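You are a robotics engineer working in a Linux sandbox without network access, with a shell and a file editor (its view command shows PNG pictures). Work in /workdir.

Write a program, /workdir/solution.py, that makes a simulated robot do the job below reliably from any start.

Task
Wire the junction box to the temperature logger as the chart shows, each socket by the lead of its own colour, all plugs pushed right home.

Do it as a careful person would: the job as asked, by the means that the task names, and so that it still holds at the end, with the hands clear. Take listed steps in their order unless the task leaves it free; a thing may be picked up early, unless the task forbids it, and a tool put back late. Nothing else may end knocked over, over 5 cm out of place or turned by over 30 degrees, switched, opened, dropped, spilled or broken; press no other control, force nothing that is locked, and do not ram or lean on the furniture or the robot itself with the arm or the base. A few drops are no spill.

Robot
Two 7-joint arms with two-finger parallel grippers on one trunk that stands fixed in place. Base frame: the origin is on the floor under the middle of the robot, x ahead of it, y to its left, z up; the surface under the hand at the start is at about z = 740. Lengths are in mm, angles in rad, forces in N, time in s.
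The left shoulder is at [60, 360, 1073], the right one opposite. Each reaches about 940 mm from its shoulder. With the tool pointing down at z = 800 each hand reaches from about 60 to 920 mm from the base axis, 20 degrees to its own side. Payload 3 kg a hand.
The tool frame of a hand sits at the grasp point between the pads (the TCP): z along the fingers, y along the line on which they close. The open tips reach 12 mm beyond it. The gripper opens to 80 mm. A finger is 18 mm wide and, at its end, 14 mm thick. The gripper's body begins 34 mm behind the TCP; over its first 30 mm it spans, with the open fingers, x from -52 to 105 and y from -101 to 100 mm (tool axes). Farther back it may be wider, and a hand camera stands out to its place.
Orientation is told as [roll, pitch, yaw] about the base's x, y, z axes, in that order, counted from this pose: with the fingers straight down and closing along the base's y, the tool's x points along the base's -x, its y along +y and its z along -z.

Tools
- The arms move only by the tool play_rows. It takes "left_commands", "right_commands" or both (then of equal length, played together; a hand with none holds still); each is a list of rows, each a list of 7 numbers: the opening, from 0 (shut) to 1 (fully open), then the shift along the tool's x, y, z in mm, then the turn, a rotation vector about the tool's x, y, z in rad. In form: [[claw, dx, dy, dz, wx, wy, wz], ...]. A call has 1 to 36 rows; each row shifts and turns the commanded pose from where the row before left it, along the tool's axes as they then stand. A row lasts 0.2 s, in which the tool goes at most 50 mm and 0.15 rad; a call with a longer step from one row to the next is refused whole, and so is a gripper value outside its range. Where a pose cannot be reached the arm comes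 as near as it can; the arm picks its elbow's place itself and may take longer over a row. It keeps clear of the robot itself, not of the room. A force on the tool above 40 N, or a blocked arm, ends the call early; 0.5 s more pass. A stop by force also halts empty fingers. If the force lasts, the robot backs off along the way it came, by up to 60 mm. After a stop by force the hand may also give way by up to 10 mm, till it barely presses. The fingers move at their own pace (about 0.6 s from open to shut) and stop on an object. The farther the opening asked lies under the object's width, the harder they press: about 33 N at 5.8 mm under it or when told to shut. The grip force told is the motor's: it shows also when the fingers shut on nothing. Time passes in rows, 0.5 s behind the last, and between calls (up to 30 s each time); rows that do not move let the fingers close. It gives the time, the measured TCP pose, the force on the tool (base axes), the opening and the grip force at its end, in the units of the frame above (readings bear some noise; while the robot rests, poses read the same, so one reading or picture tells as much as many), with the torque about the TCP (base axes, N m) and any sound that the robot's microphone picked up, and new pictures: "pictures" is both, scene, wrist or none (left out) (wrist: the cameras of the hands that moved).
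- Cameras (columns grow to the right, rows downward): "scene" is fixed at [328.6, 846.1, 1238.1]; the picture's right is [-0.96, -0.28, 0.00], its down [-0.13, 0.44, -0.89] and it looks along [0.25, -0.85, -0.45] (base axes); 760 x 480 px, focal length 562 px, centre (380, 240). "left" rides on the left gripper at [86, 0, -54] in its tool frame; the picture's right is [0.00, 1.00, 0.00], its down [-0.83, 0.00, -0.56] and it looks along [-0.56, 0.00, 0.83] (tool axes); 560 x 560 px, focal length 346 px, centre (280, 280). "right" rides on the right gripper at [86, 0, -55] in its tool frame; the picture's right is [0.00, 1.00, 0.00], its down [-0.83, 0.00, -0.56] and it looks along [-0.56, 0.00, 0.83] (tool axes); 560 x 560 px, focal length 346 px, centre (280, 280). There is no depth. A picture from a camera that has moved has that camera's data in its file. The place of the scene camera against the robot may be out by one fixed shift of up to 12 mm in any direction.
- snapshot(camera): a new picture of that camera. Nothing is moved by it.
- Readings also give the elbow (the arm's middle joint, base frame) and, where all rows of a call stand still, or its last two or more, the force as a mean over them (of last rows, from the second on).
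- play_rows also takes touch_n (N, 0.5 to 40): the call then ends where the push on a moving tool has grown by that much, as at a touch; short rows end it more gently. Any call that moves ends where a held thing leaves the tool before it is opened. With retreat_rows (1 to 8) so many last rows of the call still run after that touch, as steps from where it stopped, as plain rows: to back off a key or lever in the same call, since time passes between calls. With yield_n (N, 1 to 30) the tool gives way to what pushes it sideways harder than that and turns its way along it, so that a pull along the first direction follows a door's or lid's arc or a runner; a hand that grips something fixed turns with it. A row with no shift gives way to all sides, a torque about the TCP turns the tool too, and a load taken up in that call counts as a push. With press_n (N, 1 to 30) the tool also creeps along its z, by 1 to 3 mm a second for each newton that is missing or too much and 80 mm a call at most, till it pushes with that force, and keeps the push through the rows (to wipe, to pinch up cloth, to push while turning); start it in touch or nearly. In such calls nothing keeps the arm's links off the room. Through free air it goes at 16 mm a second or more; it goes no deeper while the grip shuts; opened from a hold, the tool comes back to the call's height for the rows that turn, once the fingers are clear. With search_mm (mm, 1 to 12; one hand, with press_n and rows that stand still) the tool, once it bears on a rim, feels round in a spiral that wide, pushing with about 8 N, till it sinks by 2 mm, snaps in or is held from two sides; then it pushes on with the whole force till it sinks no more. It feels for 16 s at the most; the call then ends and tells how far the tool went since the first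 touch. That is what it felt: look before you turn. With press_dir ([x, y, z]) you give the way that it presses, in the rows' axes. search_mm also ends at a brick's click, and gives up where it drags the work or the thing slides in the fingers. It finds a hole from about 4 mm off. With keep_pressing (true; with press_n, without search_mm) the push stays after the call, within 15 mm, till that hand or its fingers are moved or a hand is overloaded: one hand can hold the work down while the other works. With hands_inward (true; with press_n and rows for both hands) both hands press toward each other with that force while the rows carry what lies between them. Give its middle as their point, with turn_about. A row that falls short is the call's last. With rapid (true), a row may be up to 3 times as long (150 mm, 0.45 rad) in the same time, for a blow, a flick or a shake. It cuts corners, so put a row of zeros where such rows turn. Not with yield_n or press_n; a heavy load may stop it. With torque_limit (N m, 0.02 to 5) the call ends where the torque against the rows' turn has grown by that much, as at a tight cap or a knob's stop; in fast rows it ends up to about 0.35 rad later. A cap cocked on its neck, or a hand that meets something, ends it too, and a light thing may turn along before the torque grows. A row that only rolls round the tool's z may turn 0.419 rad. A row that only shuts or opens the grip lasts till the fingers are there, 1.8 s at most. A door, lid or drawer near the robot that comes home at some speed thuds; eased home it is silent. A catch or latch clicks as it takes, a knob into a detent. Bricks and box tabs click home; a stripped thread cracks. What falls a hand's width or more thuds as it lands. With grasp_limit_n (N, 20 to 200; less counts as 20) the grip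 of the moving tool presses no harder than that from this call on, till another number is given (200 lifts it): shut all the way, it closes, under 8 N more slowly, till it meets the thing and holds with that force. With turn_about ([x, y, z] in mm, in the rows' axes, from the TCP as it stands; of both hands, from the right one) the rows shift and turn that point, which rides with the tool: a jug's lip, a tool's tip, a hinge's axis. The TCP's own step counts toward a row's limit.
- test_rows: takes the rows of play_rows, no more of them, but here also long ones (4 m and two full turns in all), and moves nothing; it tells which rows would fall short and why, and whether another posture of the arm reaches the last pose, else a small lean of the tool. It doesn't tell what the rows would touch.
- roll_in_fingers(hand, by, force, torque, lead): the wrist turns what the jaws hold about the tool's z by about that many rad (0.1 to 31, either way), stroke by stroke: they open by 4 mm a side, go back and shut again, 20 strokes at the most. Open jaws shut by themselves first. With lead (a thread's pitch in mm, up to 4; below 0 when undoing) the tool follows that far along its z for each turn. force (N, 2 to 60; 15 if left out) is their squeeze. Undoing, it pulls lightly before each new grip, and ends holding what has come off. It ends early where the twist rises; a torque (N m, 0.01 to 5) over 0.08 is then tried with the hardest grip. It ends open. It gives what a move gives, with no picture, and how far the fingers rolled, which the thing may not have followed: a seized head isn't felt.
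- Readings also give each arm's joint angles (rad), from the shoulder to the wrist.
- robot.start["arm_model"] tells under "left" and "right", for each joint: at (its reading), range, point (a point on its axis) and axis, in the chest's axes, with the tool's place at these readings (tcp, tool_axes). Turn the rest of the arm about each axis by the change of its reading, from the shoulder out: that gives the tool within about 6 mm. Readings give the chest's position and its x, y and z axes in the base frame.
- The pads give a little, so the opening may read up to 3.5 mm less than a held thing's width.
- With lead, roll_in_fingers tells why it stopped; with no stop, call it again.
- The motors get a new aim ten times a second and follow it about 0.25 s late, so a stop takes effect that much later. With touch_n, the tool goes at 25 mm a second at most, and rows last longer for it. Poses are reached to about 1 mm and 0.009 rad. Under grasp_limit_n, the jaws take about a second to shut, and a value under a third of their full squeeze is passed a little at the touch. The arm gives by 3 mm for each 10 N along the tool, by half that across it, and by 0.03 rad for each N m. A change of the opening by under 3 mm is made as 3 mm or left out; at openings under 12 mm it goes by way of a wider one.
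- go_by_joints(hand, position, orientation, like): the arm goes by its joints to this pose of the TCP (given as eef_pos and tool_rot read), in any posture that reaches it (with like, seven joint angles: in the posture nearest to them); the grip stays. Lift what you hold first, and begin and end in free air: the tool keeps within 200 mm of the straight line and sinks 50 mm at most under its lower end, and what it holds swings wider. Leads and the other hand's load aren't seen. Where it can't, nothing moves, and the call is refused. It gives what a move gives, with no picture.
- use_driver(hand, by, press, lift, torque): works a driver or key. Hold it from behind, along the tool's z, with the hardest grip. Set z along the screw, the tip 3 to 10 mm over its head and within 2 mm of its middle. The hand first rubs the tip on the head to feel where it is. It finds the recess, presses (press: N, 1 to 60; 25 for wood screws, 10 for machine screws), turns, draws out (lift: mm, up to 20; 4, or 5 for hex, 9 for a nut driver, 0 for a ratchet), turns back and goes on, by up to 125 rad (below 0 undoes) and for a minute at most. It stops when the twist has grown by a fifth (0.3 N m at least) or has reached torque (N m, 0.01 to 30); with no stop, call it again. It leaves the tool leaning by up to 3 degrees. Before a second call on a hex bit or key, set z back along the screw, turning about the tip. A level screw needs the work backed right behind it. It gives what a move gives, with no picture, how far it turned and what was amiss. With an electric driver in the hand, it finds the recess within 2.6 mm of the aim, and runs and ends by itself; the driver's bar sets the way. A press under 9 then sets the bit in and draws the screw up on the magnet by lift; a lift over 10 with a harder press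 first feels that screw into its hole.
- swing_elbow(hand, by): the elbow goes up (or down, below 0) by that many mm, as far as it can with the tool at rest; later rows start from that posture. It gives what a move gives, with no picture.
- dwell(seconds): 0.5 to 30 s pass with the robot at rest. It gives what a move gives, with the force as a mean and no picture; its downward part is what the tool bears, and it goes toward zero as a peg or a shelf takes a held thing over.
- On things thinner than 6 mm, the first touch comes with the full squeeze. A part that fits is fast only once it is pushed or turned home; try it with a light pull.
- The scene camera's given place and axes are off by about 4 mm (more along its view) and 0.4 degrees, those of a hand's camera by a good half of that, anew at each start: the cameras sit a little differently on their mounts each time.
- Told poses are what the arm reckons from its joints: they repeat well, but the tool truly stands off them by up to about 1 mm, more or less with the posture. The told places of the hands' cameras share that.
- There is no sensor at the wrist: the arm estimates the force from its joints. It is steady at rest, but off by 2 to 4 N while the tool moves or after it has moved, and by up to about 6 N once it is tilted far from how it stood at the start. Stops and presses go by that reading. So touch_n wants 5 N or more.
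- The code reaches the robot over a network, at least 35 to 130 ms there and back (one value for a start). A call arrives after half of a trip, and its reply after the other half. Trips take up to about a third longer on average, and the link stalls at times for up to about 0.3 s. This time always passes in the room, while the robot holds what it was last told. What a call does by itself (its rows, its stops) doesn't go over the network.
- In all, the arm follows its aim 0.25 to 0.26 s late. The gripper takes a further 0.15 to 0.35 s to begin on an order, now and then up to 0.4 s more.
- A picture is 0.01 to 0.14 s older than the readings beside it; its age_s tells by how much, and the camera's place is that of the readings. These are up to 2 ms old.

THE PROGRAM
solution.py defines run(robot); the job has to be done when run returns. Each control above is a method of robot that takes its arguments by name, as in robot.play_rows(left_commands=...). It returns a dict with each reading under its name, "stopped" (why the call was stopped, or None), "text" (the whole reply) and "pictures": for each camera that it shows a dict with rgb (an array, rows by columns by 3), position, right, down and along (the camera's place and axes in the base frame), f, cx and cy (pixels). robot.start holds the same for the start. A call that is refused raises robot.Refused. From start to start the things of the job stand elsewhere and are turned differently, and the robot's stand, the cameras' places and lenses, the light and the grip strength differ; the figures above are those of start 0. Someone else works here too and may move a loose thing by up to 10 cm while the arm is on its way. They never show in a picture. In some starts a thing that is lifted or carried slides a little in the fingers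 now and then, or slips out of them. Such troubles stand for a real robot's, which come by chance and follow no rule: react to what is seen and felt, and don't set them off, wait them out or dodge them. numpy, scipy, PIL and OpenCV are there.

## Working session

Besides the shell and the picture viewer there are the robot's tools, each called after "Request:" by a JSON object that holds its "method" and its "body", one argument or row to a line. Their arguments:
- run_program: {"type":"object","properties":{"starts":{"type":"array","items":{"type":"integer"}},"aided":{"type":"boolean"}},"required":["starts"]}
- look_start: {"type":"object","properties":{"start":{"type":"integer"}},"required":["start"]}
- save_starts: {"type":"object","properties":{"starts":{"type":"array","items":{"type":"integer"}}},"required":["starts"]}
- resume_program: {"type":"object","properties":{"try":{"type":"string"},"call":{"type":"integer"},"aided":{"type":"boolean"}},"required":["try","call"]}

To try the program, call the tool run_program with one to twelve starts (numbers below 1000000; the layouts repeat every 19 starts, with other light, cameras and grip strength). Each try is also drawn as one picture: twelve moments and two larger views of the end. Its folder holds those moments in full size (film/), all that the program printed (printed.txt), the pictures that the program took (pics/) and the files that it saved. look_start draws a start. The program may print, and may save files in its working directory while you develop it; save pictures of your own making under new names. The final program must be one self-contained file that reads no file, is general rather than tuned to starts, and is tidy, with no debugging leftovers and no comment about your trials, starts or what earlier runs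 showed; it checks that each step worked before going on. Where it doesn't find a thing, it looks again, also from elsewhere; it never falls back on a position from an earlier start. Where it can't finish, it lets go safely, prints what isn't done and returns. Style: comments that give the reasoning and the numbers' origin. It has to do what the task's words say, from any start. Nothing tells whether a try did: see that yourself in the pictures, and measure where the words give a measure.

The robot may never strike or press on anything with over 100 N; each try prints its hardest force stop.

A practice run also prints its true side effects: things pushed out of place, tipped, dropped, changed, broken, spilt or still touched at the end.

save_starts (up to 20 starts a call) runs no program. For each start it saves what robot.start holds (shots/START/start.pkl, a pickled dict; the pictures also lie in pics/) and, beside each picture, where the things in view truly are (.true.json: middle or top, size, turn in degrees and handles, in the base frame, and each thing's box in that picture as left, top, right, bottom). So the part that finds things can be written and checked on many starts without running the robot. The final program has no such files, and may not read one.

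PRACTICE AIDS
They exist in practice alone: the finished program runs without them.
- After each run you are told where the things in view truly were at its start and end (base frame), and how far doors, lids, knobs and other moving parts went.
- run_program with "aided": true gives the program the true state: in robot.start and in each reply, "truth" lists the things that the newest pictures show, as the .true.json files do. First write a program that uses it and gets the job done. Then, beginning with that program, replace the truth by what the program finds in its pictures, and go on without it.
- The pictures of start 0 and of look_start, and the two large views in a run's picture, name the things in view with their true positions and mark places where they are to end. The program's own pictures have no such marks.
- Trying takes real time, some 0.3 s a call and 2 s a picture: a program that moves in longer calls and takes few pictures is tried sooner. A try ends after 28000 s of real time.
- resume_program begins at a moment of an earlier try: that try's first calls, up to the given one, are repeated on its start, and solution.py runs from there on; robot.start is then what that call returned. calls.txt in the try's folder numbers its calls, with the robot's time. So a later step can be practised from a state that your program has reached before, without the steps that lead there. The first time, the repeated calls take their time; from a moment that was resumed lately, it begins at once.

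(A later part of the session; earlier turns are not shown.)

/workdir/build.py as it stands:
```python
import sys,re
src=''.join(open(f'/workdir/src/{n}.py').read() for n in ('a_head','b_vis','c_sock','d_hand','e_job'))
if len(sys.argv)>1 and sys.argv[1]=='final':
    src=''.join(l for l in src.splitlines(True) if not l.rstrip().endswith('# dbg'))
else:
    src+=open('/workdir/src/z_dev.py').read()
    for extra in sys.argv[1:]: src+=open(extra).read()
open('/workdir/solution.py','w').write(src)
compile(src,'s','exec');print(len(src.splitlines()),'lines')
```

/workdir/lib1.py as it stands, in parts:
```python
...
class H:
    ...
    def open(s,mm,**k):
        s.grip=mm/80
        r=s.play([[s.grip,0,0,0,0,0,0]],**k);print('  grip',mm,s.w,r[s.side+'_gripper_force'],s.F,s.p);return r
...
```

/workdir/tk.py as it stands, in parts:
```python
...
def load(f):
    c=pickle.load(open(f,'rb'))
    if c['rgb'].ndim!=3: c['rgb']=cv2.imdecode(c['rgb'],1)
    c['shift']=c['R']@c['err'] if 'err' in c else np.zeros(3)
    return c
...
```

```bash
cd /workdir; head -c 29000 src/e_job.py
```

```text
# ---------------------------------------------------------------- the job

HOME = NOSE + PIN - DEPTH         # from a box's face to the label's middle when a plug is home
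CARRY_Z = SEATED_Z + THICK + 5    # a carried label: just over the plugs that are in
LEANS = range(0, 15, 2)           # leaning adds reach; from 15 on the camera nears the cords
GRIP_PLACES = (3, 9, -3)          # behind a plug's middle; the 18 mm pads stay on its body
TRIES = 12                        # for one socket, before it is given up
# Between them these show all the table that the arms reach, the likeliest parts first.
VIEWPOINTS = [(x, y, MAT_Z + 240) for x in (630, 490, 720) for y in (300, -80, 110, -280, 490)]


class Step(namedtuple('Step', 'colour row index')):
    """One connection to make."""

    @property
    def socket(self):
        return self.row.socket(self.index)

    @property
    def done(self):
        """Whether the right plug is in and up against the box. A picture tells that to about 0.5 mm."""
        there, out = self.row.plugs.get(self.index, (None, 0))
        return there == self.colour and out < 1.5


def grip_pose(plug, back, yaw, lean, roll):
    """Fingers round the plug, this far behind its middle, as deep as they can go.

    The arm is good to about 1 mm, so their tips stay 1.5 over the mat and shut without scraping.
    """
    pose = np.array([0, 0, 0, yaw, lean, roll], float)
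    axes = tool_axes(pose)
    hold = plug.place - back * heading(plug.yaw) - 4 * UP
    floor = max(plug.place[2] - THICK - FLANK * abs(plug.axes[2, 1]), MAT_Z)      # its lower edge
    z = floor + 1.5 - (FINGER_TIPS @ axes.T)[:, 2].min()
    return shifted(pose, hold + axes[:, 2] * (z - hold[2]) / axes[2, 2])


def slant(lean, roll):
    """How awkward a tilted grip is. Leaning leaves the pads flat on the plug; rolling doesn't."""
    return 0.2 * abs(lean) + abs(roll)


def taken_along(pose, plug, there):
    """The pose of a hand that holds a plug, once that is shifted and turned to lie there."""
    spin = wrap(there.yaw - plug.yaw)
    return np.r_[there.place + turn('z', spin) @ (pose[:3] - plug.place), pose[3] + spin, pose[4:]]


def label_place(socket, yaw, gap):
    """Where the label is when the pins' tips are this far in front of the socket."""
    return socket - (NOSE + PIN + gap) * heading(yaw) + (SEATED_Z - SOCKET_Z) * UP


def seated_plug(row, index):
    colour, out = row.plugs[index]
    return Plug(colour, label_place(row.socket(index), row.yaw, out - DEPTH), turn('z', row.yaw))


class Job:
    def __init__(self, robot):
        self.hands = Hand(robot, 'left'), Hand(robot, 'right')
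        self.junction = Row('junction box', [None] * len(COLOURS))
        self.logger = Row('logger', ['white'] * CHANNELS)
        self.rows = self.junction, self.logger
        self.loose = []              # the plugs on the mat, newest sighting first
        self.sightings = []          # of sockets, in the last survey
        self.fresh = set()           # the rows looked at since anything was last touched
        self.doubted = set()         # the rows not looked at since the board was found moved
        self.working = self.hands    # the hands that are not at rest
        self.tried = []              # each plug as it lay when a hand went for it

    # ---- looking

    def use(self, hand):
        """Only one hand is over the board at a time."""
        for other in self.working:
            if other is not hand:
                other.travel(other.rest)
        self.working = (hand,)

    def picture_from(self, pose):
        """A picture by the hand at work if it gets there with ease, else by the nearer one."""
        hand = min(self.hands, key=lambda hand: (hand not in self.working or hand.stretch(pose) > 650,
                                                 hand.stretch(pose)))
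        self.use(hand)
        hand.opening = 80.0        # wide open, the fingers hide only the picture's corners
        hand.travel(pose)
        return hand.picture()

    def survey(self, x, y, z):
        """Look down from here and take in what shows. Returns the rows seen whole."""
        picture = self.picture_from(np.array([x, y, z, 0, 0, 0], float))
        plugs = find_plugs(picture, (LYING_Z + SEATED_Z) / 2)
        as_seated = [at_height(picture.slide(plug.place, SEATED_Z) + HOME * heading(plug.yaw), SOCKET_Z)
                     for plug in plugs]
        self.sightings = find_sockets(picture) + [Sighting(place, plug.colour, True) for plug, place
                                                  in zip(plugs, as_seated) if abs(plug.yaw) < 45]
        before = {row: row.first for row in self.placed_rows}
        seen = [row for row in self.rows if row.update(self.sightings)]
        for row in seen:
            row.picture = picture
            if apart(row.first, before.get(row, row.first)) > 12:       # more than two cameras differ by
                self.doubted = set(self.rows) - set(seen)
                self.fresh.clear()
        # Seen from the front, a plug on the mat looks further from the box than any that is in.
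        # What shows behind the boxes is print on the chart.
        lying = [Plug(plug.colour, picture.slide(plug.place, LYING_Z), turn('z', plug.yaw))
                 for plug, place in zip(plugs, as_seated)
                 if not any((row.covers(place, DEPTH + 3) and abs(plug.yaw - row.yaw) < 10)
                            or row.standoff(place) < -90 for row in self.placed_rows)]
        self.loose = lying + [plug for plug in self.loose if not picture.shows(plug.place, 40) and not any(
            new.colour == plug.colour and apart(new.place, plug.place) < 25 for new in lying)]
        log_survey(self, seen, lying)  # dbg
        return seen

    @property
    def placed_rows(self):
        return [row for row in self.rows if row.first is not None]

    def look_at(self, row):
        """Place a row and its plugs anew: from in front of where it was, else from further round."""
        x, y, _ = row.middle
        near = (x - 125, y, MAT_Z + 225), (x - 160, y + 25, MAT_Z + 200), (x - 100, y - 25, MAT_Z + 250)
        if (row in self.fresh or any(row in self.survey(*view) for view in near) or row.unmoved(self.sightings)
                or any(row in self.survey(*view) for view in VIEWPOINTS)):
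            self.fresh.add(row)
            self.doubted.discard(row)
        return row in self.fresh

    def seated(self):
        return [seated_plug(row, index) for row in self.rows for index in row.plugs]

    def lead(self, colour):
        """The plugs of one lead, as far as they are known."""
        return [plug for plug in self.seated() + self.loose if plug.colour == colour][:2]

    def others(self, plug):
        return [other for other in self.seated() + self.loose
                if other.colour != plug.colour or apart(other.place, plug.place) > 30]

    def within_lead(self, plug, tails):
        """To which of these points a plug's tail can go without the cord pulling on its other end."""
        other_end = max((end.tail for end in self.lead(plug.colour)), key=lambda end: apart(end, plug.tail))
        span = max(apart(other_end, plug.tail), LEAD - 30)
        return np.linalg.norm((tails - other_end)[..., :2], axis=-1) <= span

    def find_lead(self, colour):
        """The loose plugs of a lead; looks all over the table if one of the two is missing."""
        for view in VIEWPOINTS:
            if len(self.lead(colour)) == 2:
                break
            self.survey(*view)
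        return [plug for plug in self.lead(colour) if plug.place[2] < SOCKET_Z]

    @staticmethod
    def close_look(hand, plug, reach):
        """The same plug, within reach of where it was, in a picture from where the hand is."""
        picture = hand.picture()
        found = [seen for seen in find_plugs(picture, plug.place[2], plug.place, (reach + 15, reach + 15))
                 if seen.colour == plug.colour and abs(wrap(seen.yaw - plug.yaw)) < 30]
        return min(found, key=lambda seen: apart(seen.place, plug.place), default=None), picture

    def calibrate(self, hand):
        """Find how far the camera sits off its told place, which may be 5 mm.

        A label on the mat is at a known height, which gives the error along the fingers. The
        error across them turns with the hand, so two looks a quarter turn apart give that.
        """
        self.use(hand)
        for plug in sorted(self.loose, key=lambda plug: apart(plug.place, hand.rest))[:4]:
            looks = []
            for yaw in (0, 80 * hand.sign):
                pose = hand.reached(np.r_[at_height(plug.place, BOX_TOP + 15), yaw, 0, 0])
                seen = pose is not None and hand.travel(pose) and self.close_look(hand, plug, 25)[0]
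                if seen:
                    looks.append((seen.place, tool_axes(hand.pose)))
            if len(looks) == 2:
                (first, first_axes), (second, second_axes) = looks
                error = np.linalg.solve([*(second_axes - first_axes)[:2], (first_axes + second_axes)[2] / 2],
                                        [*(first - second)[:2], LYING_Z - (first + second)[2] / 2])
                log('camera error', hand.side, error)  # dbg
                if np.abs(error).max() < 8:       # more than that, and the plug was moved
                    hand.camera_error += error
                    return

    def read_chart(self):
        """The chart stands 170 behind the gap between the boxes."""
        behind = (self.junction.socket(len(COLOURS) - 1) + self.logger.first) / 2 + [170, -20, 0]
        for back, side, z, lean in ((230, 0, 270, 38), (260, 20, 250, 42), (220, -20, 290, 33)):
            pose = np.array([behind[0] - back, behind[1] + side, MAT_Z + z, 0, lean, 0])
            channels = read_chart(self.picture_from(pose), behind)
            log('chart', channels, DBG[-1])  # dbg
            if channels:
                return channels
        return None

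    # ---- planning

    def clear(self, pose, margin=1.5, plugs=()):
        """Whether the hand stays off the boxes, and its open fingers off these plugs."""
        axes = tool_axes(pose)
        hull = pose[:3] + HULL @ axes.T
        low = hull[hull[:, 2] < BOX_TOP + 0.6]
        return not (any(row.covers(low, margin).any() for row in self.rows)
                    or any(plug.covers(pose[:3] + FINGER_TIPS @ axes.T, 1.5).any()
                           for plug in plugs if apart(plug.place, pose) < 75))

    def inserters(self, step):
        """The hands that can push a plug into this socket, each with the least lean for it."""
        options = []
        for hand in self.hands:
            for lean in LEANS:
                pose = np.r_[step.socket - 15 * heading(step.row.yaw) + 6 * UP, step.row.yaw, lean, 0]
                if hand.reached(pose) is not None:
                    # Upright is best, but better to lean than to work with a straight arm.
                    stretch = hand.stretch(pose)
                    options.append((lean + 0.6 * max(stretch - 685, 0) + stretch / 1e3, hand, lean))
        leans = {}
        for _, hand, lean in sorted(options, key=lambda option: option[0]):
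            leans.setdefault(hand, lean)
        return list(leans.items())

    def square_grip(self, hand, plug, lean, backs, spare):
        """The grip for inserting: pads flat on the plug's sides, camera behind it.

        A plug that lies on a cord is tilted, and the hand tilts with it.
        """
        pitch, roll = np.degrees(np.arcsin(plug.axes[2, :2]))
        tilt = np.clip(lean + pitch, 0, max(LEANS)), np.clip(roll, -12, 12) if abs(roll) > 2.5 else 0
        for back in backs:
            pose = hand.reached(grip_pose(plug, back, plug.yaw, *tilt), spare)
            if pose is not None and self.clear(pose, 1.5 + spare, self.others(plug)):
                return pose
        return None

    def any_grip(self, hand, plug, way, backs, spare):
        """A grip that will do to move a plug, as upright as can be; way is 0 or 180.

        The hand is 200 wide along the line on which the fingers close. Over a plug that lies
        beside a box it must be rolled away from the box, and then only pinches the plug.
        """
        tilts = sorted(product((0, 6, 12), np.arange(-14, 14.1, 0.25)), key=lambda tilt: slant(*tilt))
        others = self.others(plug)
        for back, tilt in product(backs, tilts):
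            pose = hand.reached(grip_pose(plug, back, plug.yaw + way, *tilt), spare)
            if pose is not None and self.clear(pose, 1.5, others):
                return pose
        return None

    def resting_places(self, plug, step):
        """Clear spots to put a plug on, best first: in front of its socket and facing it."""
        row = step.row
        best = step.socket - 100 * heading(row.yaw)
        ground = row.picture.ground(MAT_Z + 3, best, (150, 250))
        busy = clutter(row.picture, ground, plug.colour)
        spots = ground[::4, ::4].reshape(-1, 3)
        x, y = np.mgrid[-36:37, -36:37]
        options = []
        for angle in range(-180, 180, 15):
            way = heading(row.yaw + angle)
            along, beside = np.abs(x * way[0] + y * way[1]), np.abs(y * way[0] - x * way[1])
            # Costs in mm of way: a cord under the body tilts it, one under a finger matters less.
            weight = 0.6 * ((along < NOSE + 1) & (beside < FLANK + 2)) + 0.1 * ((along < 14) & (beside < 31))
            cost = cv2.filter2D(busy, -1, weight)[::4, ::4].ravel() + 1.5 * abs(angle)
            cost += np.linalg.norm((spots - best)[:, :2], axis=1)
            fits = self.within_lead(plug, spots - (NOSE + RELIEF) * way)
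            for box in self.rows:
                fits &= ~box.covers(spots, NOSE + PIN + 6)
            # Leave room for the fingers round it, and keep its cord off the other plugs too.
            for other in self.others(plug):
                for behind in (0, 45, 90):
                    fits &= ~other.covers(spots - behind * way, 40)
            options += [(cost[k], angle, k) for k in np.flatnonzero(fits & (cost < 600))]
        return (Plug(plug.colour, at_height(spots[k], LYING_Z), turn('z', row.yaw + angle))
                for _, angle, k in sorted(options))

    def serves(self, there, hand, grip, plug, takers):
        """Whether a hand with this grip can put the plug there, and a taker then grip it square."""
        end = taken_along(grip, plug, there)
        reached = hand.reached(end, 5)
        if reached is None or abs(reached[3] - end[3]) > 1 or not self.clear(end, 5):
            return False
        # The stiff cord may turn the plug by 25 degrees once it is let go.
        settled = [there._replace(axes=turn('z', there.yaw + off)) for off in (-25, 25)]
        return any(all(self.square_grip(taker, way, lean, GRIP_PLACES[:1], 5) is not None for way in settled)
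                   for taker, lean in takers)

    # ---- handling

    def pick(self, hand, plug, plan):
        """Look at a plug from close by, grip it as plan(plug) says, and check the grip.

        Returns the plug in tool axes, or None with the hand empty and clear.
        """
        self.use(hand)
        self.fresh.clear()
        hand.opening = OPENING
        hover = plan(plug)
        if hover is None or not hand.travel(shifted(hover, 42 * UP)):
            return None
        seen, picture = self.close_look(hand, plug, 25)
        self.loose = [other for other in self.loose if other is not plug]
        if seen is None:
            log('pick: not seen')  # dbg
            return None
        log('pick: seen', seen.place, seen.yaw, 'tilt', np.degrees(seen.axes[2, :2]), 'expected', plug.place, plug.yaw)  # dbg
        # Its size tells its height to about 1 mm; it may lie on a cord, but not in the mat.
        plug = seen._replace(place=picture.slide(seen.place, max(seen.place[2] - 1, plug.place[2])))
        grip = plan(plug)
        # This low, the hand has no room to swing round, as it would at the end of the wrist's range.
        if grip is None or abs(grip[3] - hover[3]) > 45:
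            log('pick: bad grip')  # dbg
            return None
        if self.reach_down(hand, grip) or self.comb(hand, plug, grip):
            hand.set_opening(0)
            if hand.width > 26:        # a cord is caught beside the plug: grip above it
                hand.set_opening(OPENING)
                hand.go(shifted(grip, 4 * UP))
                hand.set_opening(0)
        if hand.holds_plug:
            return hand.in_tool(plug)
        log('pick: bad grip, width', hand.width, 'over', hand.pose[2] - grip[2])  # dbg
        self.let_go(hand)
        return None

    @staticmethod
    def reach_down(hand, pose):
        """Lower the open fingers to a pose. They may stand on a cord (4 thick), but no higher."""
        if hand.go(shifted(pose, 18 * UP), step=20):
            hand.go(pose, step=2, free=False, touch_n=6)
        return hand.pose[2] < pose[2] + 6

    def comb(self, hand, plug, grip):
        """Get to a grip past a cord that lies across the plug: go down by the pins and push it back."""
        front = shifted(grip, 30 * heading(plug.yaw))
        if hand.reached(front) is None or not self.clear(front, 1.5, self.others(plug)):
            return False
        log('comb')  # dbg
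        return (hand.go(shifted(grip, 32 * UP), shifted(front, 32 * UP), step=15) and self.reach_down(hand, front)
                and hand.go(*(lifted(pose, hand.pose[2] + 0.5) for pose in (front, grip)), step=4, free=False))

    @staticmethod
    def carry(hand, held, row, pose):
        """Take a held plug up, and over the other plugs to above this pose."""
        height = CARRY_Z - (tool_axes(pose) @ held.place)[2]
        start = lifted(hand.aim, height)
        away = shifted(start, -max(50 - row.standoff(start[:3]), 0) * heading(row.yaw))   # room to turn the pins
        return hand.go(start, away, lifted(pose, height), step=15)

    @staticmethod
    def let_go(hand):
        hand.set_opening(OPENING)
        hand.go(shifted(hand.aim, 40 * UP), step=15)

    def put_down(self, hand, held):
        """Lower what the hand holds onto the mat where it is, and let go."""
        if hand.width > 10:
            body = held.point(lattice((-NOSE, NOSE), (-FLANK, FLANK), [-THICK]))
            lowest = (np.vstack([body, FINGER_TIPS]) @ tool_axes(hand.aim).T)[:, 2].min()
            down = shifted(hand.aim, (MAT_Z + 0.3 - lowest - hand.aim[2]) * UP)
            if hand.go(lifted(down, min(down[2] + 16, hand.aim[2])), step=15):
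                hand.go(down, step=2, free=False, touch_n=6)
        self.let_go(hand)

    def move_aside(self, plug, step, takers, backs):
        """Put a plug where a hand that reaches its socket can grip it square. False if there's no way."""
        options = []
        for hand, way in product(self.hands, (0, 180)):
            grip = self.any_grip(hand, plug, way, backs, 5)
            if grip is not None:
                # The nearer hand goes first; the wrist's half turn counts as 4 degrees of roll.
                options.append(((apart(plug.place, hand.shoulder), slant(*grip[4:]) + way / 45), hand, way, grip))
        for _, hand, way, grip in sorted(options, key=lambda option: option[0]):
            there = next((there for there in self.resting_places(plug, step)
                          if self.serves(there, hand, grip, plug, takers)), None)
            if there is None:
                continue
            log('move aside', hand.side, grip, 'to', there.place, there.yaw)  # dbg
            held = self.pick(hand, plug, lambda seen: self.any_grip(hand, seen, way, backs, 0))
            if held is not None:
                self.carry(hand, held, step.row, taken_along(hand.pose, hand.in_base(held), there))
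                self.put_down(hand, held)
            return True
        return False

    def slide_clear(self, plug, step, skip):
        """Slide a plug that can't be gripped where it lies toward open mat. False if there's no way.

        The shut fingers stroke lightly over its top. It follows a stroke of 50 by about 20,
        which makes room for a finger. The best directions are skipped if they have been tried.
        """
        def merit(shift):
            there = plug._replace(place=plug.place + 0.4 * shift)
            free = any(self.any_grip(hand, there, way, GRIP_PLACES[:1], 5) is not None
                       for hand, way in product(self.hands, (0, 180)))
            gaps = [apart(there.place, other.place) for other in self.others(plug)]
            return free, min([step.row.standoff(there.place), *gaps])

        shifts = sorted((50 * heading(angle) for angle in range(0, 360, 30)), key=merit, reverse=True)
        hands = sorted(self.hands, key=lambda hand: apart(plug.place, hand.shoulder))
        for shift, hand, lean in product(shifts[skip:], hands, LEANS):
            top = np.r_[plug.place + 12 * UP, step.row.yaw, lean, 0]
            if self.within_lead(plug, plug.tail + shift) and all(
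                    hand.reached(pose) is not None and self.clear(pose) for pose in (top, shifted(top, shift))):
                break
        else:
            return False
        log('slide clear', hand.side, top, shift)  # dbg
        self.use(hand)
        self.fresh.clear()
        hand.opening = 0
        if hand.travel(shifted(top, 25 * UP)):
            hand.go(shifted(top, -2 * UP), step=2, free=False, touch_n=6)
            if hand.pose[2] < top[2] + 10:       # any higher, and it stands on a plug that is in
                hand.go(shifted(hand.pose, shift - 1.5 * UP), step=5, free=False)
            hand.go(shifted(hand.aim, 40 * UP), step=15)
        return True

    def insert(self, hand, held, step):
        """Carry a held plug to its socket, line it up and push it home; else put it down."""
        socket, yaw = step.socket, step.row.yaw

        def pose_at(gap):
            return hand.pose_for(held, label_place(socket, yaw, gap), yaw)

        if not self.carry(hand, held, step.row, pose_at(30)):
            return self.put_down(hand, held)
        for _ in range(4):
            # From 30 and 20 mm away the holes show beyond the plug at any of the leans. Plug and
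            # socket are placed in the same picture, so the camera's errors mostly cancel.
            for gap in (30, 20):
                if not (hand.go(pose_at(gap), step=10) and hand.holds_plug):
                    return self.put_down(hand, held)
                seen, picture = self.close_look(hand, hand.in_base(held), 10)
                found = place_socket(picture, socket, yaw)
                if seen is None or found is None:
                    log('insert: not seen', 'plug' if seen is None else 'socket')  # dbg
                    return self.put_down(hand, held)
                held = hand.in_tool(Plug(seen.colour, *fit_label(picture, seen.place, seen.axes, 10, 15)[:2]))
                socket = found
                log('insert: held', held.place, pose_of([0, 0, 0], held.axes.T, 0)[3:], 'holes %.2f' % DBG[-1], 'socket', socket, socket - step.socket)  # dbg
                if hand.reached(pose_at(-DEPTH), -4) is None or not self.clear(pose_at(-DEPTH)):
                    log('insert: bad grip')  # dbg
                    return self.put_down(hand, held)
            if hand.go(pose_at(3), step=8) and self.push(hand, step, pose_at(0), 0):
                return self.let_go(hand)
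        hand.go(pose_at(30), step=5, free=False)
        return self.put_down(hand, held)

    @staticmethod
    def push(hand, step, mouth, depth):
        """Push a plug on from this depth. Returns whether it is in far enough to be let go.

        mouth is the hand's pose at which the pins touch the socket. The arm is a spring of
        3 N/mm, so the aim's lead over the plug sets the force: some 6 N slide the pins in,
        some 15 N take them over the catch. Much more would shove the board along, hence the
        small steps, which end as the catch is heard.
        """
        way, snapped = heading(step.row.yaw), False
        for aim in (5, *np.arange(DEPTH + 2, DEPTH + 20, 1.5)):
            if aim < depth:
                continue
            went = hand.go(shifted(mouth, aim * way), step=2, free=False)
            depth = (hand.pose - mouth)[:3] @ way
            snapped = 'snap' in hand.reply['text']
            log('   push %.1f depth %.1f' % (aim, depth), hand.force, 'SNAP' if snapped else '')  # dbg
            # Under 2 the pins stand on the rim; well beyond the socket's depth something slides.
            if snapped or not went or not 2 < depth < DEPTH + 5 or aim - depth > 9:
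                break
        if snapped:
            # The catch takes up to 2 mm short of the stop. A lead of 5.5 (16 N) closes that.
            hand.go(shifted(mouth, (depth + 5.5) * way), step=2, free=False)
            log('   home +%.1f' % ((hand.pose - mouth)[:3] @ way - depth), hand.force)  # dbg
            step.row.plugs[step.index] = step.colour, 0.0
        hand.go(shifted(hand.aim, ((hand.pose - hand.aim)[:3] @ way) * way), free=False)   # ease off
        return snapped or (depth > 7 and hand.holds_plug)

    def press_home(self, hand, held, step):
        """Push on a held plug that stands out of its socket, setting it straight about the socket."""
        yaw, depth = step.row.yaw, DEPTH - step.row.plugs[step.index][1]
        socket = hand.in_base(held).point([NOSE + PIN - depth, 0, SOCKET_Z - SEATED_Z])
        self.push(hand, step, hand.pose_for(held, label_place(socket, yaw, 0), yaw), depth)
        self.let_go(hand)

    # ---- the wiring

    def advance(self, step):
        """Do the next thing toward a connection. Returns False if there is nothing to be done.

        What fails while the plug lies in one place is varied: first the grip moves along the
        plug, then the plug is put elsewhere, then it is slid elsewhere.
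        """
        log('== connect', step.colour, step.row.name, step.index)  # dbg
        takers = self.inserters(step)
        partly_in = step.index in step.row.plugs
        found = [seated_plug(step.row, step.index)] if partly_in else self.find_lead(step.colour)
        if not (takers and found and found[0].colour == step.colour):
            return False
        # The junction box stands on the left and gets the lead's left end.
        plug = (max if step.row is self.junction else min)(found, key=lambda plug: plug.place[1])
        failures = sum(old.colour == plug.colour and apart(old.place, plug.place) < 15 for old in self.tried)
        self.tried.append(plug)
        backs = np.roll(GRIP_PLACES, -failures)
        direct = [(hand, lean) for hand, lean in takers
                  if partly_in or (failures < 2 and self.square_grip(hand, plug, lean, backs, 2) is not None)]
        if not direct:
            return ((failures < 4 and self.move_aside(plug, step, takers, backs))
                    or self.slide_clear(plug, step, failures % 4))
        hand, lean = direct[0]
        log('direct', hand.side, lean, 'failures', failures)  # dbg
        held = self.pick(hand, plug, lambda seen: self.square_grip(hand, seen, lean, backs, 0))
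        if held is not None:
            (self.press_home if partly_in else self.insert)(hand, held, step)
        return True

    def order(self, channels):
        """All ten connections, in an order in which the cords don't get in each other's way.

        The lead nearest the boxes goes first, so that no cord is drawn over a plug that is
        still to be picked up. Of its ends, that one goes first which leaves more slack.
        """
        ends = {colour: sorted((plug.tail for plug in self.find_lead(colour)), key=lambda end: end[1])
                for colour in COLOURS}
        steps = []
        for colour in sorted(COLOURS, key=lambda colour: -max([end[0] for end in ends[colour]], default=0)):
            pair = [Step(colour, self.junction, self.junction.colours.index(colour)),
                    Step(colour, self.logger, channels[colour])]
            if ends[colour] and apart(pair[0].socket, ends[colour][0]) > apart(pair[1].socket, ends[colour][-1]):
                pair.reverse()
            steps += pair
        return steps

    def next_step(self, tries):
        """The first open step. Those wait that would bury another lead's plug."""
        def buries(step):
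            below = Plug(None, label_place(step.socket, step.row.yaw, -DEPTH), turn('z', step.row.yaw))
            return any(below.covers(plug.place, 30) for plug in self.loose if plug.colour != step.colour)

        return min((step for step in tries if not step.done and tries[step] < TRIES), key=buries, default=None)

    def wire(self):
        """Do the job. Returns what is left undone."""
        for view in VIEWPOINTS:
            self.survey(*view)
            if len(self.placed_rows) == len(self.rows):
                break
        else:
            ret
```

```bash
cd /workdir; tail -c +28700 src/e_job.py; cat src/z_dev.py; cat faults.py; cat lg.py; ls runs
```

```text
ne and tries[step] < TRIES), key=buries, default=None)

    def wire(self):
        """Do the job. Returns what is left undone."""
        for view in VIEWPOINTS:
            self.survey(*view)
            if len(self.placed_rows) == len(self.rows):
                break
        else:
            return ['the boxes were not found']
        for hand in self.hands[::-1]:
            self.calibrate(hand)
        channels = self.read_chart()
        if channels is None:
            return ['the chart could not be read']
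        for row in self.rows:
            self.look_at(row)
        tries = dict.fromkeys(self.order(channels), 0)
        while True:
            # Act only on a fresh look. Later work may disturb earlier work, so end on one too.
            step = self.next_step(tries)
            for row in self.rows:
                if (step is None or row is step.row or row in self.doubted) and not self.look_at(row):
                    return [f'the {row.name} is no longer to be seen']
            if self.doubted or step != self.next_step(tries):
                continue
            if step is None:
                return [f'{step.colour} is not home in socket {step.index + 1} of the {step.row.name}'
                        for step in tries if not step.done]
            if self.advance(step):
                tries[step] += 1
            else:           # to the end of the queue: the other work may free its plug
                tries[step] = tries.pop(step) + TRIES // 2
            self.look_at(step.row)


def run(robot):
    job = Job(robot)
    try:
        undone = job.wire()
    except robot.Refused as refusal:
        undone = [f'a move was refused: {refusal}']
    for hand in job.working:
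        if hand.opening == 0:
            job.let_go(hand)
        hand.travel(hand.rest)
    print('Not done: ' + '; '.join(undone) if undone else 'All ten plugs are home.')


import pickle as _pk, traceback as _tb
np.set_printoptions(precision=2, suppress=True, linewidth=220)
_LOG = []; _N = [0]; _T = [0]; _TR = {}; _SUM = []
def log(*a):
    s = ' '.join(('%.2f' % x if isinstance(x, float) else str(x)) for x in a)
    _LOG.append('%6.1f %s' % (_T[0], s))
    if any(k in s for k in ('not seen', 'bad grip', 'STOP', 'MISSED')) and 'as was asked' not in s: _SUM.append(_LOG[-1][:110])
def log_go(h, went, miss, free):
    _T[0] = h.reply['time_s']
    if _T[0] > 1400: raise TimeoutError
    extra = [l for l in h.reply['text'].split('\n') if not l.startswith(('left', 'right', 'time_s', 'chest', 'stopped in', 'stops so'))]
    bad = went and free and (np.abs(miss) > 4).any()
    log('     go', h.side, 'STOP ' + str(h.reply['stopped'])[:90] if not went else ('MISSED' if bad else ''), h.aim, 'miss', miss, 'F', h.force, 'w', h.width, 'str %.0f' % h.stretch(h.aim), 'q7 %.0f' % np.degrees(h.reply[h.side + '_joint angles'][6]), extra or '')
def log_pic(h, r):
    _N[0] += 1; _T[0] = r.get('time_s', _T[0])
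    d = dict(r['pictures'][h.side]); d.update(p=h.pose[:3], R=tool_axes(h.pose), truth=r.get('truth'), w=h.width, side=h.side, err=h.camera_error.copy())
    d['rgb'] = cv2.imencode('.png', d['rgb'])[1]
    _pk.dump(d, open('p%03d.pkl' % _N[0], 'wb')); log('  pic', _N[0], h.side)
def log_survey(j, seen, lying):
    for r in seen: log('  row', r.name, r.first, r.yaw, {k: (c, round(o, 1)) for k, (c, o) in r.plugs.items()})
    log('  lying', '; '.join('%s %.0f,%.0f/%.0f' % (p.colour, *p.place[:2], p.yaw) for p in lying))
_run = run
def run(robot):
    try: _run(robot)
    except Exception: _SUM.append(_tb.format_exc()[-900:])
    finally:
        open('log.txt', 'w').write('\n'.join(_LOG) + '\n')
    n = lambda k: sum(k in l for l in _LOG)
    print('t', _T[0], 'pics', _N[0], 'connect', n('== connect'), 'aside', n('move aside'), 'slide', n('slide clear'), 'comb', n('comb'), 'tries', n('push 5.0'), 'snaps', n('SNAP'))
    print('\n'.join(_SUM[-6:]))


import random as _random
_R = _random.Random(0)
_run2 = run
def run(robot):
    _R.seed(int(robot.start['pictures']['left']['rgb'].sum()))
    _run2(robot)
    print('faults:', '; '.join(l.strip() for l in _LOG if 'FAULT' in l))
_carry = Job.carry
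_left = {'drop': 4, 'short': 2, 'belief': 1}
def _faulty_carry(hand, held, row, pose):
    if _left['drop'] and _R.random() < 0.3:
        _left['drop'] -= 1
        height = CARRY_Z - (tool_axes(pose) @ held.place)[2]
        start = lifted(hand.aim, height)
        away = shifted(start, -max(50 - row.standoff(start[:3]), 0) * heading(row.yaw))
        f = _R.uniform(0.2, 1)
        hand.go(start, away, away + f * (lifted(pose, height) - away), step=15)
        log('FAULT drop at %.2f' % f)
        hand.set_opening(OPENING); hand.set_opening(0)
        return False
    return _carry(hand, held, row, pose)
Job.carry = staticmethod(_faulty_carry)
_push = Job.push
def _faulty_push(hand, step, mouth, depth):
    if depth == 0 and _left['short'] and _R.random() < 0.25:
        _left['short'] -= 1
        way = heading(step.row.yaw); a = _R.uniform(10, 14)
        hand.go(shifted(mouth, a * way), step=2, free=False)
        depth = (hand.pose - mouth)[:3] @ way
        log('FAULT short %.1f' % depth)
        hand.go(shifted(hand.aim, ((hand.pose - hand.aim)[:3] @ way) * way), free=False)
        return depth > 5
    return _push(hand, step, mouth, depth)
Job.push = staticmethod(_faulty_push)
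_advance = Job.advance
def _faulty_advance(self, step):
    if _left['belief'] and _R.random() < 0.12:
        _left['belief'] -= 1
        d = np.array([_R.uniform(-50, 0), _R.choice((-1, 1)) * _R.uniform(40, 90), 0])
        log('FAULT belief %.0f %.0f' % tuple(d[:2]))
        for row in self.rows: row.first = row.first + d
        self.loose = [p._replace(place=p.place + d) for p in self.loose]
    return _advance(self, step)
Job.advance = _faulty_advance
import sys,re
d=sys.argv[1];t0=float(sys.argv[2]) if len(sys.argv)>2 else 0;t1=float(sys.argv[3]) if len(sys.argv)>3 else 1e9
mode=sys.argv[4] if len(sys.argv)>4 else ''
last={};pic=''
for l in open(d+'/log.txt'):
    try:t=float(l[:7])
    except: continue
    if not t0<=t<=t1: continue
    s=re.sub(r'\s+',' ',l[7:].strip());s=re.sub(r'(\d\.\d)\d+',r'\1',s)
    if s.startswith('pic '): pic='#'+s.split()[1];continue
    if s.startswith('go') and 'STOP' not in s and 'MISSED' not in s and 'g' not in mode: continue
    s=re.sub(r'stopped in row \d+ \(\w+ hand\): ','',s).replace('the force on the tool changed by as much as was asked; the','touch')
    if s.startswith(('lying','row')):
        if 'l' not in mode: continue
        s=pic+' '+s
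    if s.startswith(('pick','insert')): s=pic+' '+s
    if s.startswith('grip 32'): continue
    print('%.0f'%t,s[:190])
002_start17
003_start17
004_start15
005_start0
005_start1
005_start10
005_start11
005_start12
005_start2
005_start3
005_start5
005_start6
005_start7
005_start8
005_start9
006_start9
007_start8
007_start9
008_start1
008_start6
008_start8
008_start9
009_start19
009_start21
009_start22
009_start23
009_start24
009_start26
009_start29
009_start30
010_start21
011_start21
012_start21
013_start21
014_start21
015_start20
015_start25
015_start27
015_start28
015_start31
015_start32
015_start33
015_start34
016_start0
016_start2
016_start4
016_start6
016_start8
016_start9
017_start9
018_start1
018_start11
018_start12
018_start2
018_start3
018_start5
018_start7
018_start8
019_start8
020_start11
021_start10
021_start11
021_start13
021_start14
021_start2
021_start6
021_start7
021_start8
```

```bash
cd /workdir; python3 lg.py runs/021_start7 430 520 l | cut -c1-200 | head -70
```

```text
431 #50 row logger [756.5 31.7 775. ] 0.2 {0: ('pink', -0.1), 1: ('green', -0.0), 5: ('black', -0.1)}
431 #50 lying orange 562,-256/-90; purple 600,-191/-90
439 #51 row junction box [759.5 386.1 775. ] 0.3 {1: ('pink', 0.1), 4: ('black', 0.2)}
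439 #51 lying orange 564,344/90; purple 602,407/90
439 == connect green junction box 0
442 #52 row junction box [759.2 386.0 775. ] 0.2 {1: ('pink', 0.1), 4: ('black', -0.0)}
442 #52 lying orange 564,344/90; purple 602,407/90; green 640,341/97
442 direct left 0 failures 0
448 #53 pick: not seen
453 #54 row junction box [759.5 386. 775. ] 0.3 {1: ('pink', -0.0), 4: ('black', 0.1)}
453 #54 lying orange 564,344/90; purple 602,407/90
453 == connect green junction box 0
456 #55 row junction box [759.5 385.8 775. ] 0.2 {1: ('pink', 0.2), 4: ('black', -0.1)}
456 #55 lying orange 564,344/90; purple 602,407/90; green 640,341/95
456 direct left 0 failures 1
462 #56 pick: not seen
467 #57 row junction box [759.5 386.0 775. ] 0.1 {1: ('pink', 0.2), 4: ('black', -0.0)}
467 #57 lying orange 564,344/90; purple 602,407/90; green 640,341/105
467 == connect green junction box 0
467 move aside left [639.3 343.7 763.5 104.5 0. 0. ] to [657.5 275.7 763. ] 0.1
474 #58 pick: not seen
478 #59 row junction box [758.9 385.8 775. ] 0.2 {1: ('pink', 0.0), 4: ('black', 0.0)}
478 #59 lying orange 564,343/90; purple 602,407/90; green 640,341/92
478 == connect green junction box 0
478 move aside left [639.7 338.1 763.5 92.1 0. 0. ] to [656.9 275.3 763. ] 0.2
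485 #60 pick: not seen
490 #61 row junction box [759.4 385.8 775. ] 0.2 {1: ('pink', 0.1), 4: ('black', 0.0)}
490 #61 lying orange 564,344/90; purple 602,407/90
490 == connect green junction box 0
493 #62 row junction box [759.2 385.8 775. ] 0.2 {1: ('pink', -0.1), 4: ('black', 0.0)}
493 #62 lying orange 564,344/90; purple 602,407/90
498 #63 row logger [759.2 30.9 775. ] 0.2 {0: ('pink', -0.0), 1: ('green', 0.1), 5: ('black', -0.0)}
498 #63 lying orange 565,-256/-90; purple 602,-192/-90
502 #64 lying
510 #65 lying orange 562,-256/-89; purple 600,-192/-90
516 #66 lying orange 565,345/90; purple 603,408/90; green 640,343/89
516 slide clear left [640.4 342.8 775. 0.2 0. 0. ] [ 25. -43.3 0. ]
```

```bash
cd /workdir; python3 lg.py runs/021_start8 285 345 | cut -c1-200 | head -50; echo; python3 lg.py runs/021_start8 448 500 l | cut -c1-200 | head -60; cat show.py
```

```text
290 == connect black logger 5
290 move aside right [687.6 -53.2 765.1 -35.6 12. 0. ] to [726.3 -23.8 763. ] -0.1
297 #37 pick: seen [684.1 -51.3 767.7] -35.6 tilt [-1.2 -0.3] expected [686.2 -52.2 763. ] -35.6
297 #37 pick: bad grip
300 == connect black logger 5
300 move aside right [687.6 -53.0 765.1 -35.5 12. 0. ] to [726.4 -23.5 763. ] -0.1
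307 #39 pick: seen [684.1 -51.4 767.3] -35.7 tilt [-0.9 -0.5] expected [686.2 -52.0 763. ] -35.5
307 #39 pick: bad grip
310 == connect black logger 5
310 move aside right [687.7 -52.5 765.1 -35.8 12. 0. ] to [726.6 -23.1 763. ] -0.1
316 #41 pick: seen [684.1 -51.2 768.0] -35.5 tilt [-0.8 -0.5] expected [686.3 -51.6 763. ] -35.8
316 #41 pick: bad grip
319 == connect black logger 5
319 move aside right [687.8 -53.0 765.1 -35.7 12. 0. ] to [726.5 -23.7 763. ] -0.1
326 #43 pick: seen [684.1 -51.3 767.5] -35.7 tilt [-1.1 -0.8] expected [686.4 -52.0 763. ] -35.7
326 #43 pick: bad grip
330 == connect black logger 5
330 slide clear right [686.4 -52.1 775. -0.1 0. 0. ] [25. 43.3 0. ]
340 go right STOP touch [687.2 -52.1 779. -0.2 -0. 0.2] miss [0. 0. 0. 0. 0. 0.] F [-0.7 -0.9 3.5] w 0.0 str 617 q7 26

449 #58 insert: held [-2.9 -0.9 -0.2] [-0.1 0.0 0.4] holes 0.8 socket [807.6 483.7 775.7] [-0.0 -0.4 0.7]
450 #59 insert: held [-3.0 -0.8 0.1] [-0.1 0.0 0.5] holes 0.8 socket [808.0 483.7 775.3] [ 0.3 -0.4 0.3]
454 FAULT short 11.4
459 #60 row junction box [807.2 484.1 775. ] -0.3 {0: ('green', 1.7), 1: ('pink', -0.1), 4: ('black', -0.0)}
459 #60 lying orange 611,443/90; purple 650,507/90
459 == connect green junction box 0
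459 direct left 0 failures 0
464 #61 pick: seen [787.1 483.9 782.8 ] 0.1 tilt [ 0.9 -0.1] expected [787.2 484.2 782.5 ] -0.3
468 grip 0 24.2 [-0.9 2.8 0.7] [-0.3, 1.7, 0.5]
470 push 15.5 depth 13.1 [-10.2 1.1 4.2]
471 push 17.0 depth 13.3 [-13.6 1.1 5.2]
472 push 18.5 depth 13.6 [-20.4 0.3 6.9]
472 push 20.0 depth 16.0 [-14.7 2. 5.2]
473 push 21.5 depth 16.1 [-19.1 1.5 6.3]
474 push 23.0 depth 17.4 [-18.4 1.3 5.3]
475 push 24.5 depth 19.2 [-20.9 0.9 5.4]
480 #62 row junction box [813.1 484.6 775. ] -0.7 {0: ('green', 0.2), 1: ('pink', -0.1), 4: ('black', 0.0)}
480 #62 lying orange 616,444/88; purple 656,508/89
480 == connect purple junction box 3
480 direct left 0 failures 0
486 #63 pick: seen [655.5 506.7 763.4] 88.7 tilt [-0.4 -0.1 ] expected [655.5 507.9 763. ] 88.6
489 grip 0 24.2 [ 0.8 -0.8 0.5] [0.6, -0.7, 0.3]
496 #64 insert: held [-2.4 -0.9 0.0] [-0.0 0.1 -0.1] holes 0.8 socket [811.5 319.2 775.5] [ 0.5 -0.4 0.5]
497 #65 insert: held [-2.7 -0.9 -0.1] [-0.3 0.0 -0.1] holes 0.8 socket [812.2 319.3 775.6] [ 1.2 -0.3 0.6]
500 push 5.0 depth 3.6 [-3.4 1.3 0.6]
import sys,pickle,cv2,numpy as np
d=sys.argv[1]; ns=[int(a) for a in sys.argv[2].split(',')]; out=sys.argv[3] if len(sys.argv)>3 else 'show.png'
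cols=int(sys.argv[4]) if len(sys.argv)>4 else 3
ims=[]
for n in ns:
    p=pickle.load(open(f'{d}/p{n:03d}.pkl','rb')); im=cv2.imdecode(p['rgb'],1)[...,::-1].copy()
    cv2.putText(im,f'#{n} {p["side"]}',(5,20),0,0.6,(0,255,255),2); ims.append(im)
while len(ims)%cols: ims.append(np.zeros_like(ims[0]))
cv2.imwrite(out,np.vstack([np.hstack(ims[i:i+cols]) for i in range(0,len(ims),cols)]))
```

```bash
cd /workdir; python3 show.py runs/021_start7 52,53,58 show.png;  python3 show.py runs/021_start8 36,37,45 show2.png; python3 -c "
import cv2,numpy as np
cv2.imwrite('show.png',np.vstack([cv2.imread('show.png'),cv2.imread('show2.png')]))"
```

```text
(no output)
```

View /workdir/show.png

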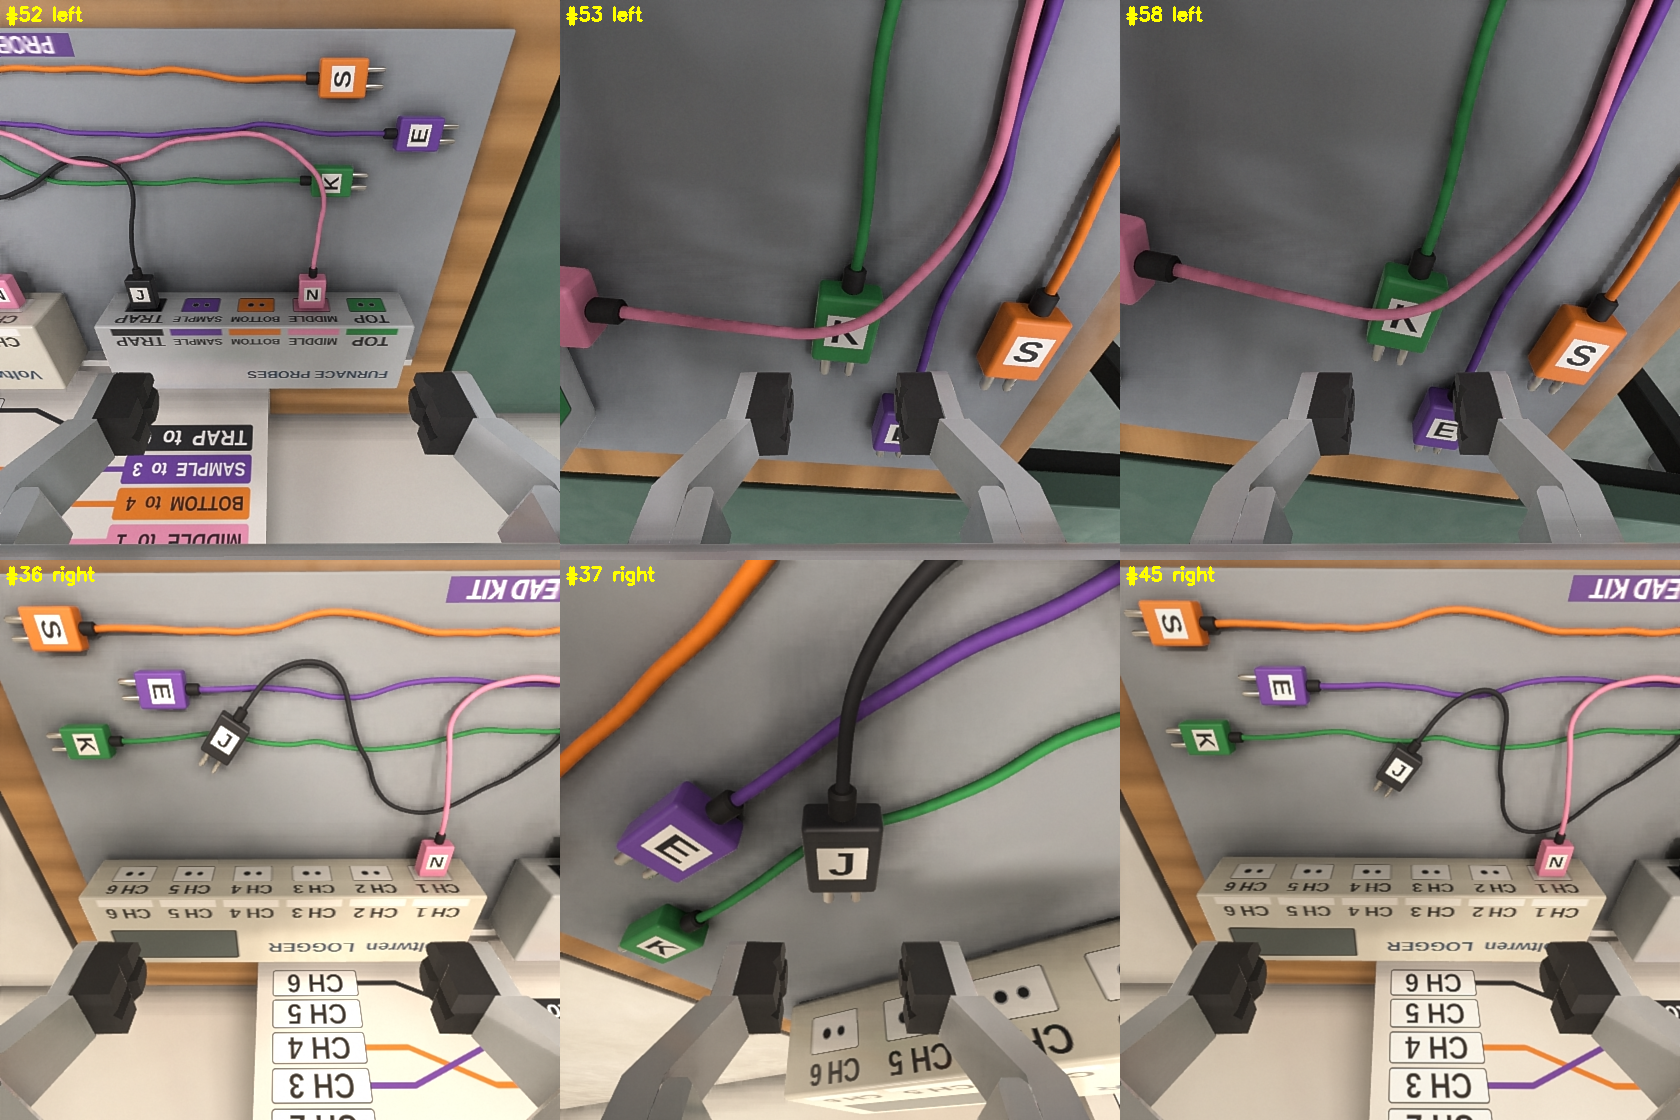

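```bash
cd /workdir; python3 build.py final; grep -n "DBG\|log(\|log_\|dbg" solution.py; awk 'length>110{print FILENAME": "FNR": "length}' solution.py; python3 -m pyflakes solution.py 2>&1 | head; python3 -m pycodestyle --max-line-length=120 solution.py 2>&1 | head -20; grep -n -i "start\b\|trial\|run \|earlier" solution.py | head -40
```

```text
1269 lines
264:    pale = np.log(picture.sample(picture.pale ** 2 / picture.bright, ground))   # colour counts as dark
317:    bright = np.log(picture.bright)
353:    patch = np.log(picture.sample(picture.bright, points)).astype(float)
solution.py: 824: 111
solution.py: 1032: 114
solution.py: 1033: 111
solution.py: 1040: 113
solution.py: 1065: 114
solution.py: 1096: 112
solution.py: 1212: 113
solution.py: 1223: 111
python3.13: No module named pyflakes
python3.13: No module named pycodestyle
194:        start = pixels(change, rim)
195:        tangent = pixels(change, rim + along) - start
197:        per_mm = np.sum((pixels(change, rim + outward) - start) * normal, axis=1)
201:        line = start[:, None] + offsets[None, :, None] * normal[:, None]
211:        edge = start + (weight @ offsets / weight.sum(1))[:, None] * normal
214:        def misses(trial):
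215:            return np.sum((pixels(trial, rim) - edge) * normal, axis=1)
218:        change = least_squares(lambda trial: np.r_[seen * misses(trial) / 0.3, trial / loose],
243:    """How well body, sleeve and the start of the cord cover their colours, from -1 up."""
430:    def chain(self, sightings, start, end):
432:        step = (end - start) / (len(self.colours) - 1)
438:                offset = sighting.place - start - index * step
456:        for start in sightings:
458:                span = start.place - end.place
463:                chain = self.chain(sightings, start.place, end.place)
601:        self.shoulder = np.array(robot.start['chest position']) + [60, 360 * self.sign, 0]
606:        self.read(robot.start)
1039:        start = lifted(hand.aim, height)
1040:        away = shifted(start, -max(50 - row.standoff(start[:3]), 0) * heading(row.yaw))   # room to turn the pins
1041:        return hand.go(start, away, lifted(pose, height), step=15)
1242:            # Act only on a fresh look. Later work may disturb earlier work, so end on one too.
```

```bash
cd /workdir; ls shots | head -40 | tr '\n' ' '; python3 - <<'E'
import json,glob,pickle,numpy as np
for s in range(19):
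    fs=glob.glob(f'shots/{s}/**/*scene*.true.json',recursive=True)
    if not fs: print(s,'none'); continue
    t=json.load(open(fs[0]))
    if s==0: print(str(t)[:900])
    items=t if isinstance(t,list) else t.get('things',t)
    st=pickle.load(open(f'shots/{s}/start.pkl','rb'))
    out=[]
    for it in items:
        n=it.get('name','')
        if 'junction' in n or 'logger' in n: out.append((n[:10],it.get('middle'),it.get('turn')))
    print(s,out,st['chest position'],np.round(st['left_eef_pos']))
E
```

```text
0 1 10 11 12 13 14 15 16 17 18 2 3 4 5 6 7 8 9 {'time_s': 0.0, 'things': [{'name': 'green probe lead', 'centre': [576.0, 34.0, 753.0], 'corners': [[578.0, 309.0, 756.0], [575.0, -241.0, 756.0], [575.0, -241.0, 756.0], [578.0, 309.0, 756.0]], 'top_z': 756.0, 'box': [307, 195, 410, 353]}, {'name': 'green probe plug', 'centre': [578.0, 337.0, 756.0], 'size': [25.0, 13.0, 58.0], 'yaw': 0.0, 'tilt': 90, 'foot_top_z': [750.0, 763.0], 'box': [283, 351, 313, 384]}, {'name': 'green probe plug', 'centre': [575.0, -269.0, 756.0], 'size': [25.0, 13.0, 58.0], 'yaw': 180.0, 'tilt': 90, 'foot_top_z': [750.0, 763.0], 'box': [405, 185, 420, 198]}, {'name': 'pink probe lead', 'centre': [651.0, 34.0, 753.0], 'corners': [[654.0, 309.0, 756.0], [651.0, -241.0, 756.0], [651.0, -241.0, 756.0], [654.0, 309.0, 756.0]], 'top_z': 756.0, 'box': [255, 191, 376, 343]}, {'name': 'pink probe plug', 'centre': [654.0, 337.0, 756.0], 'size': [25.0, 13.0, 58.0], 'yaw':
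0 [('junction b', None, None)] [0.2, -0.2, 1073.0] [ 577.  282. 1043.]
1 [] [-0.0, -0.1, 1073.0] [ 532.  212. 1069.]
2 [('temperatur', None, None)] [-0.0, -0.1, 1072.9] [ 459.  256. 1040.]
3 [('temperatur', None, None)] [-0.1, 0.0, 1073.0] [ 450.  266. 1112.]
4 [('temperatur', None, None)] [0.1, 0.1, 1073.1] [ 456.  253. 1067.]
5 [('temperatur', None, None)] [0.2, 0.1, 1073.1] [ 462.  273. 1040.]
6 [('junction b', None, None)] [-0.1, -0.1, 1072.9] [ 611.  230. 1018.]
7 [('junction b', None, None)] [-0.1, 0.0, 1073.1] [ 634.  273. 1089.]
8 [] [-0.1, -0.1, 1072.9] [ 534.  291. 1024.]
9 [('junction b', None, None)] [-0.0, -0.1, 1073.1] [ 596.  263. 1040.]
10 [('junction b', None, None)] [0.1, 0.1, 1072.9] [ 574.  312. 1023.]
11 [('temperatur', None, None)] [0.2, 0.0, 1073.2] [ 451.  350. 1032.]
12 [('junction b', None, None)] [-0.1, -0.1, 1072.9] [ 528.  304. 1055.]
13 [('junction b', None, None)] [-0.0, -0.1, 1073.0] [ 468.  277. 1017.]
14 [('temperatur', None, None)] [-0.1, -0.0, 1073.0] [ 515.  219. 1088.]
15 [('temperatur', None, None)] [0.0, 0.1, 1072.9] [ 486.  226. 1055.]
16 [('junction b', None, None)] [0.0, 0.0, 1072.8] [ 587.  300. 1019.]
17 [('temperatur', None, None)] [0.0, -0.1, 1073.1] [ 522.  248. 1112.]
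18 [('temperatur', None, None)] [0.1, -0.0, 1073.1] [ 497.  295. 1034.]
```

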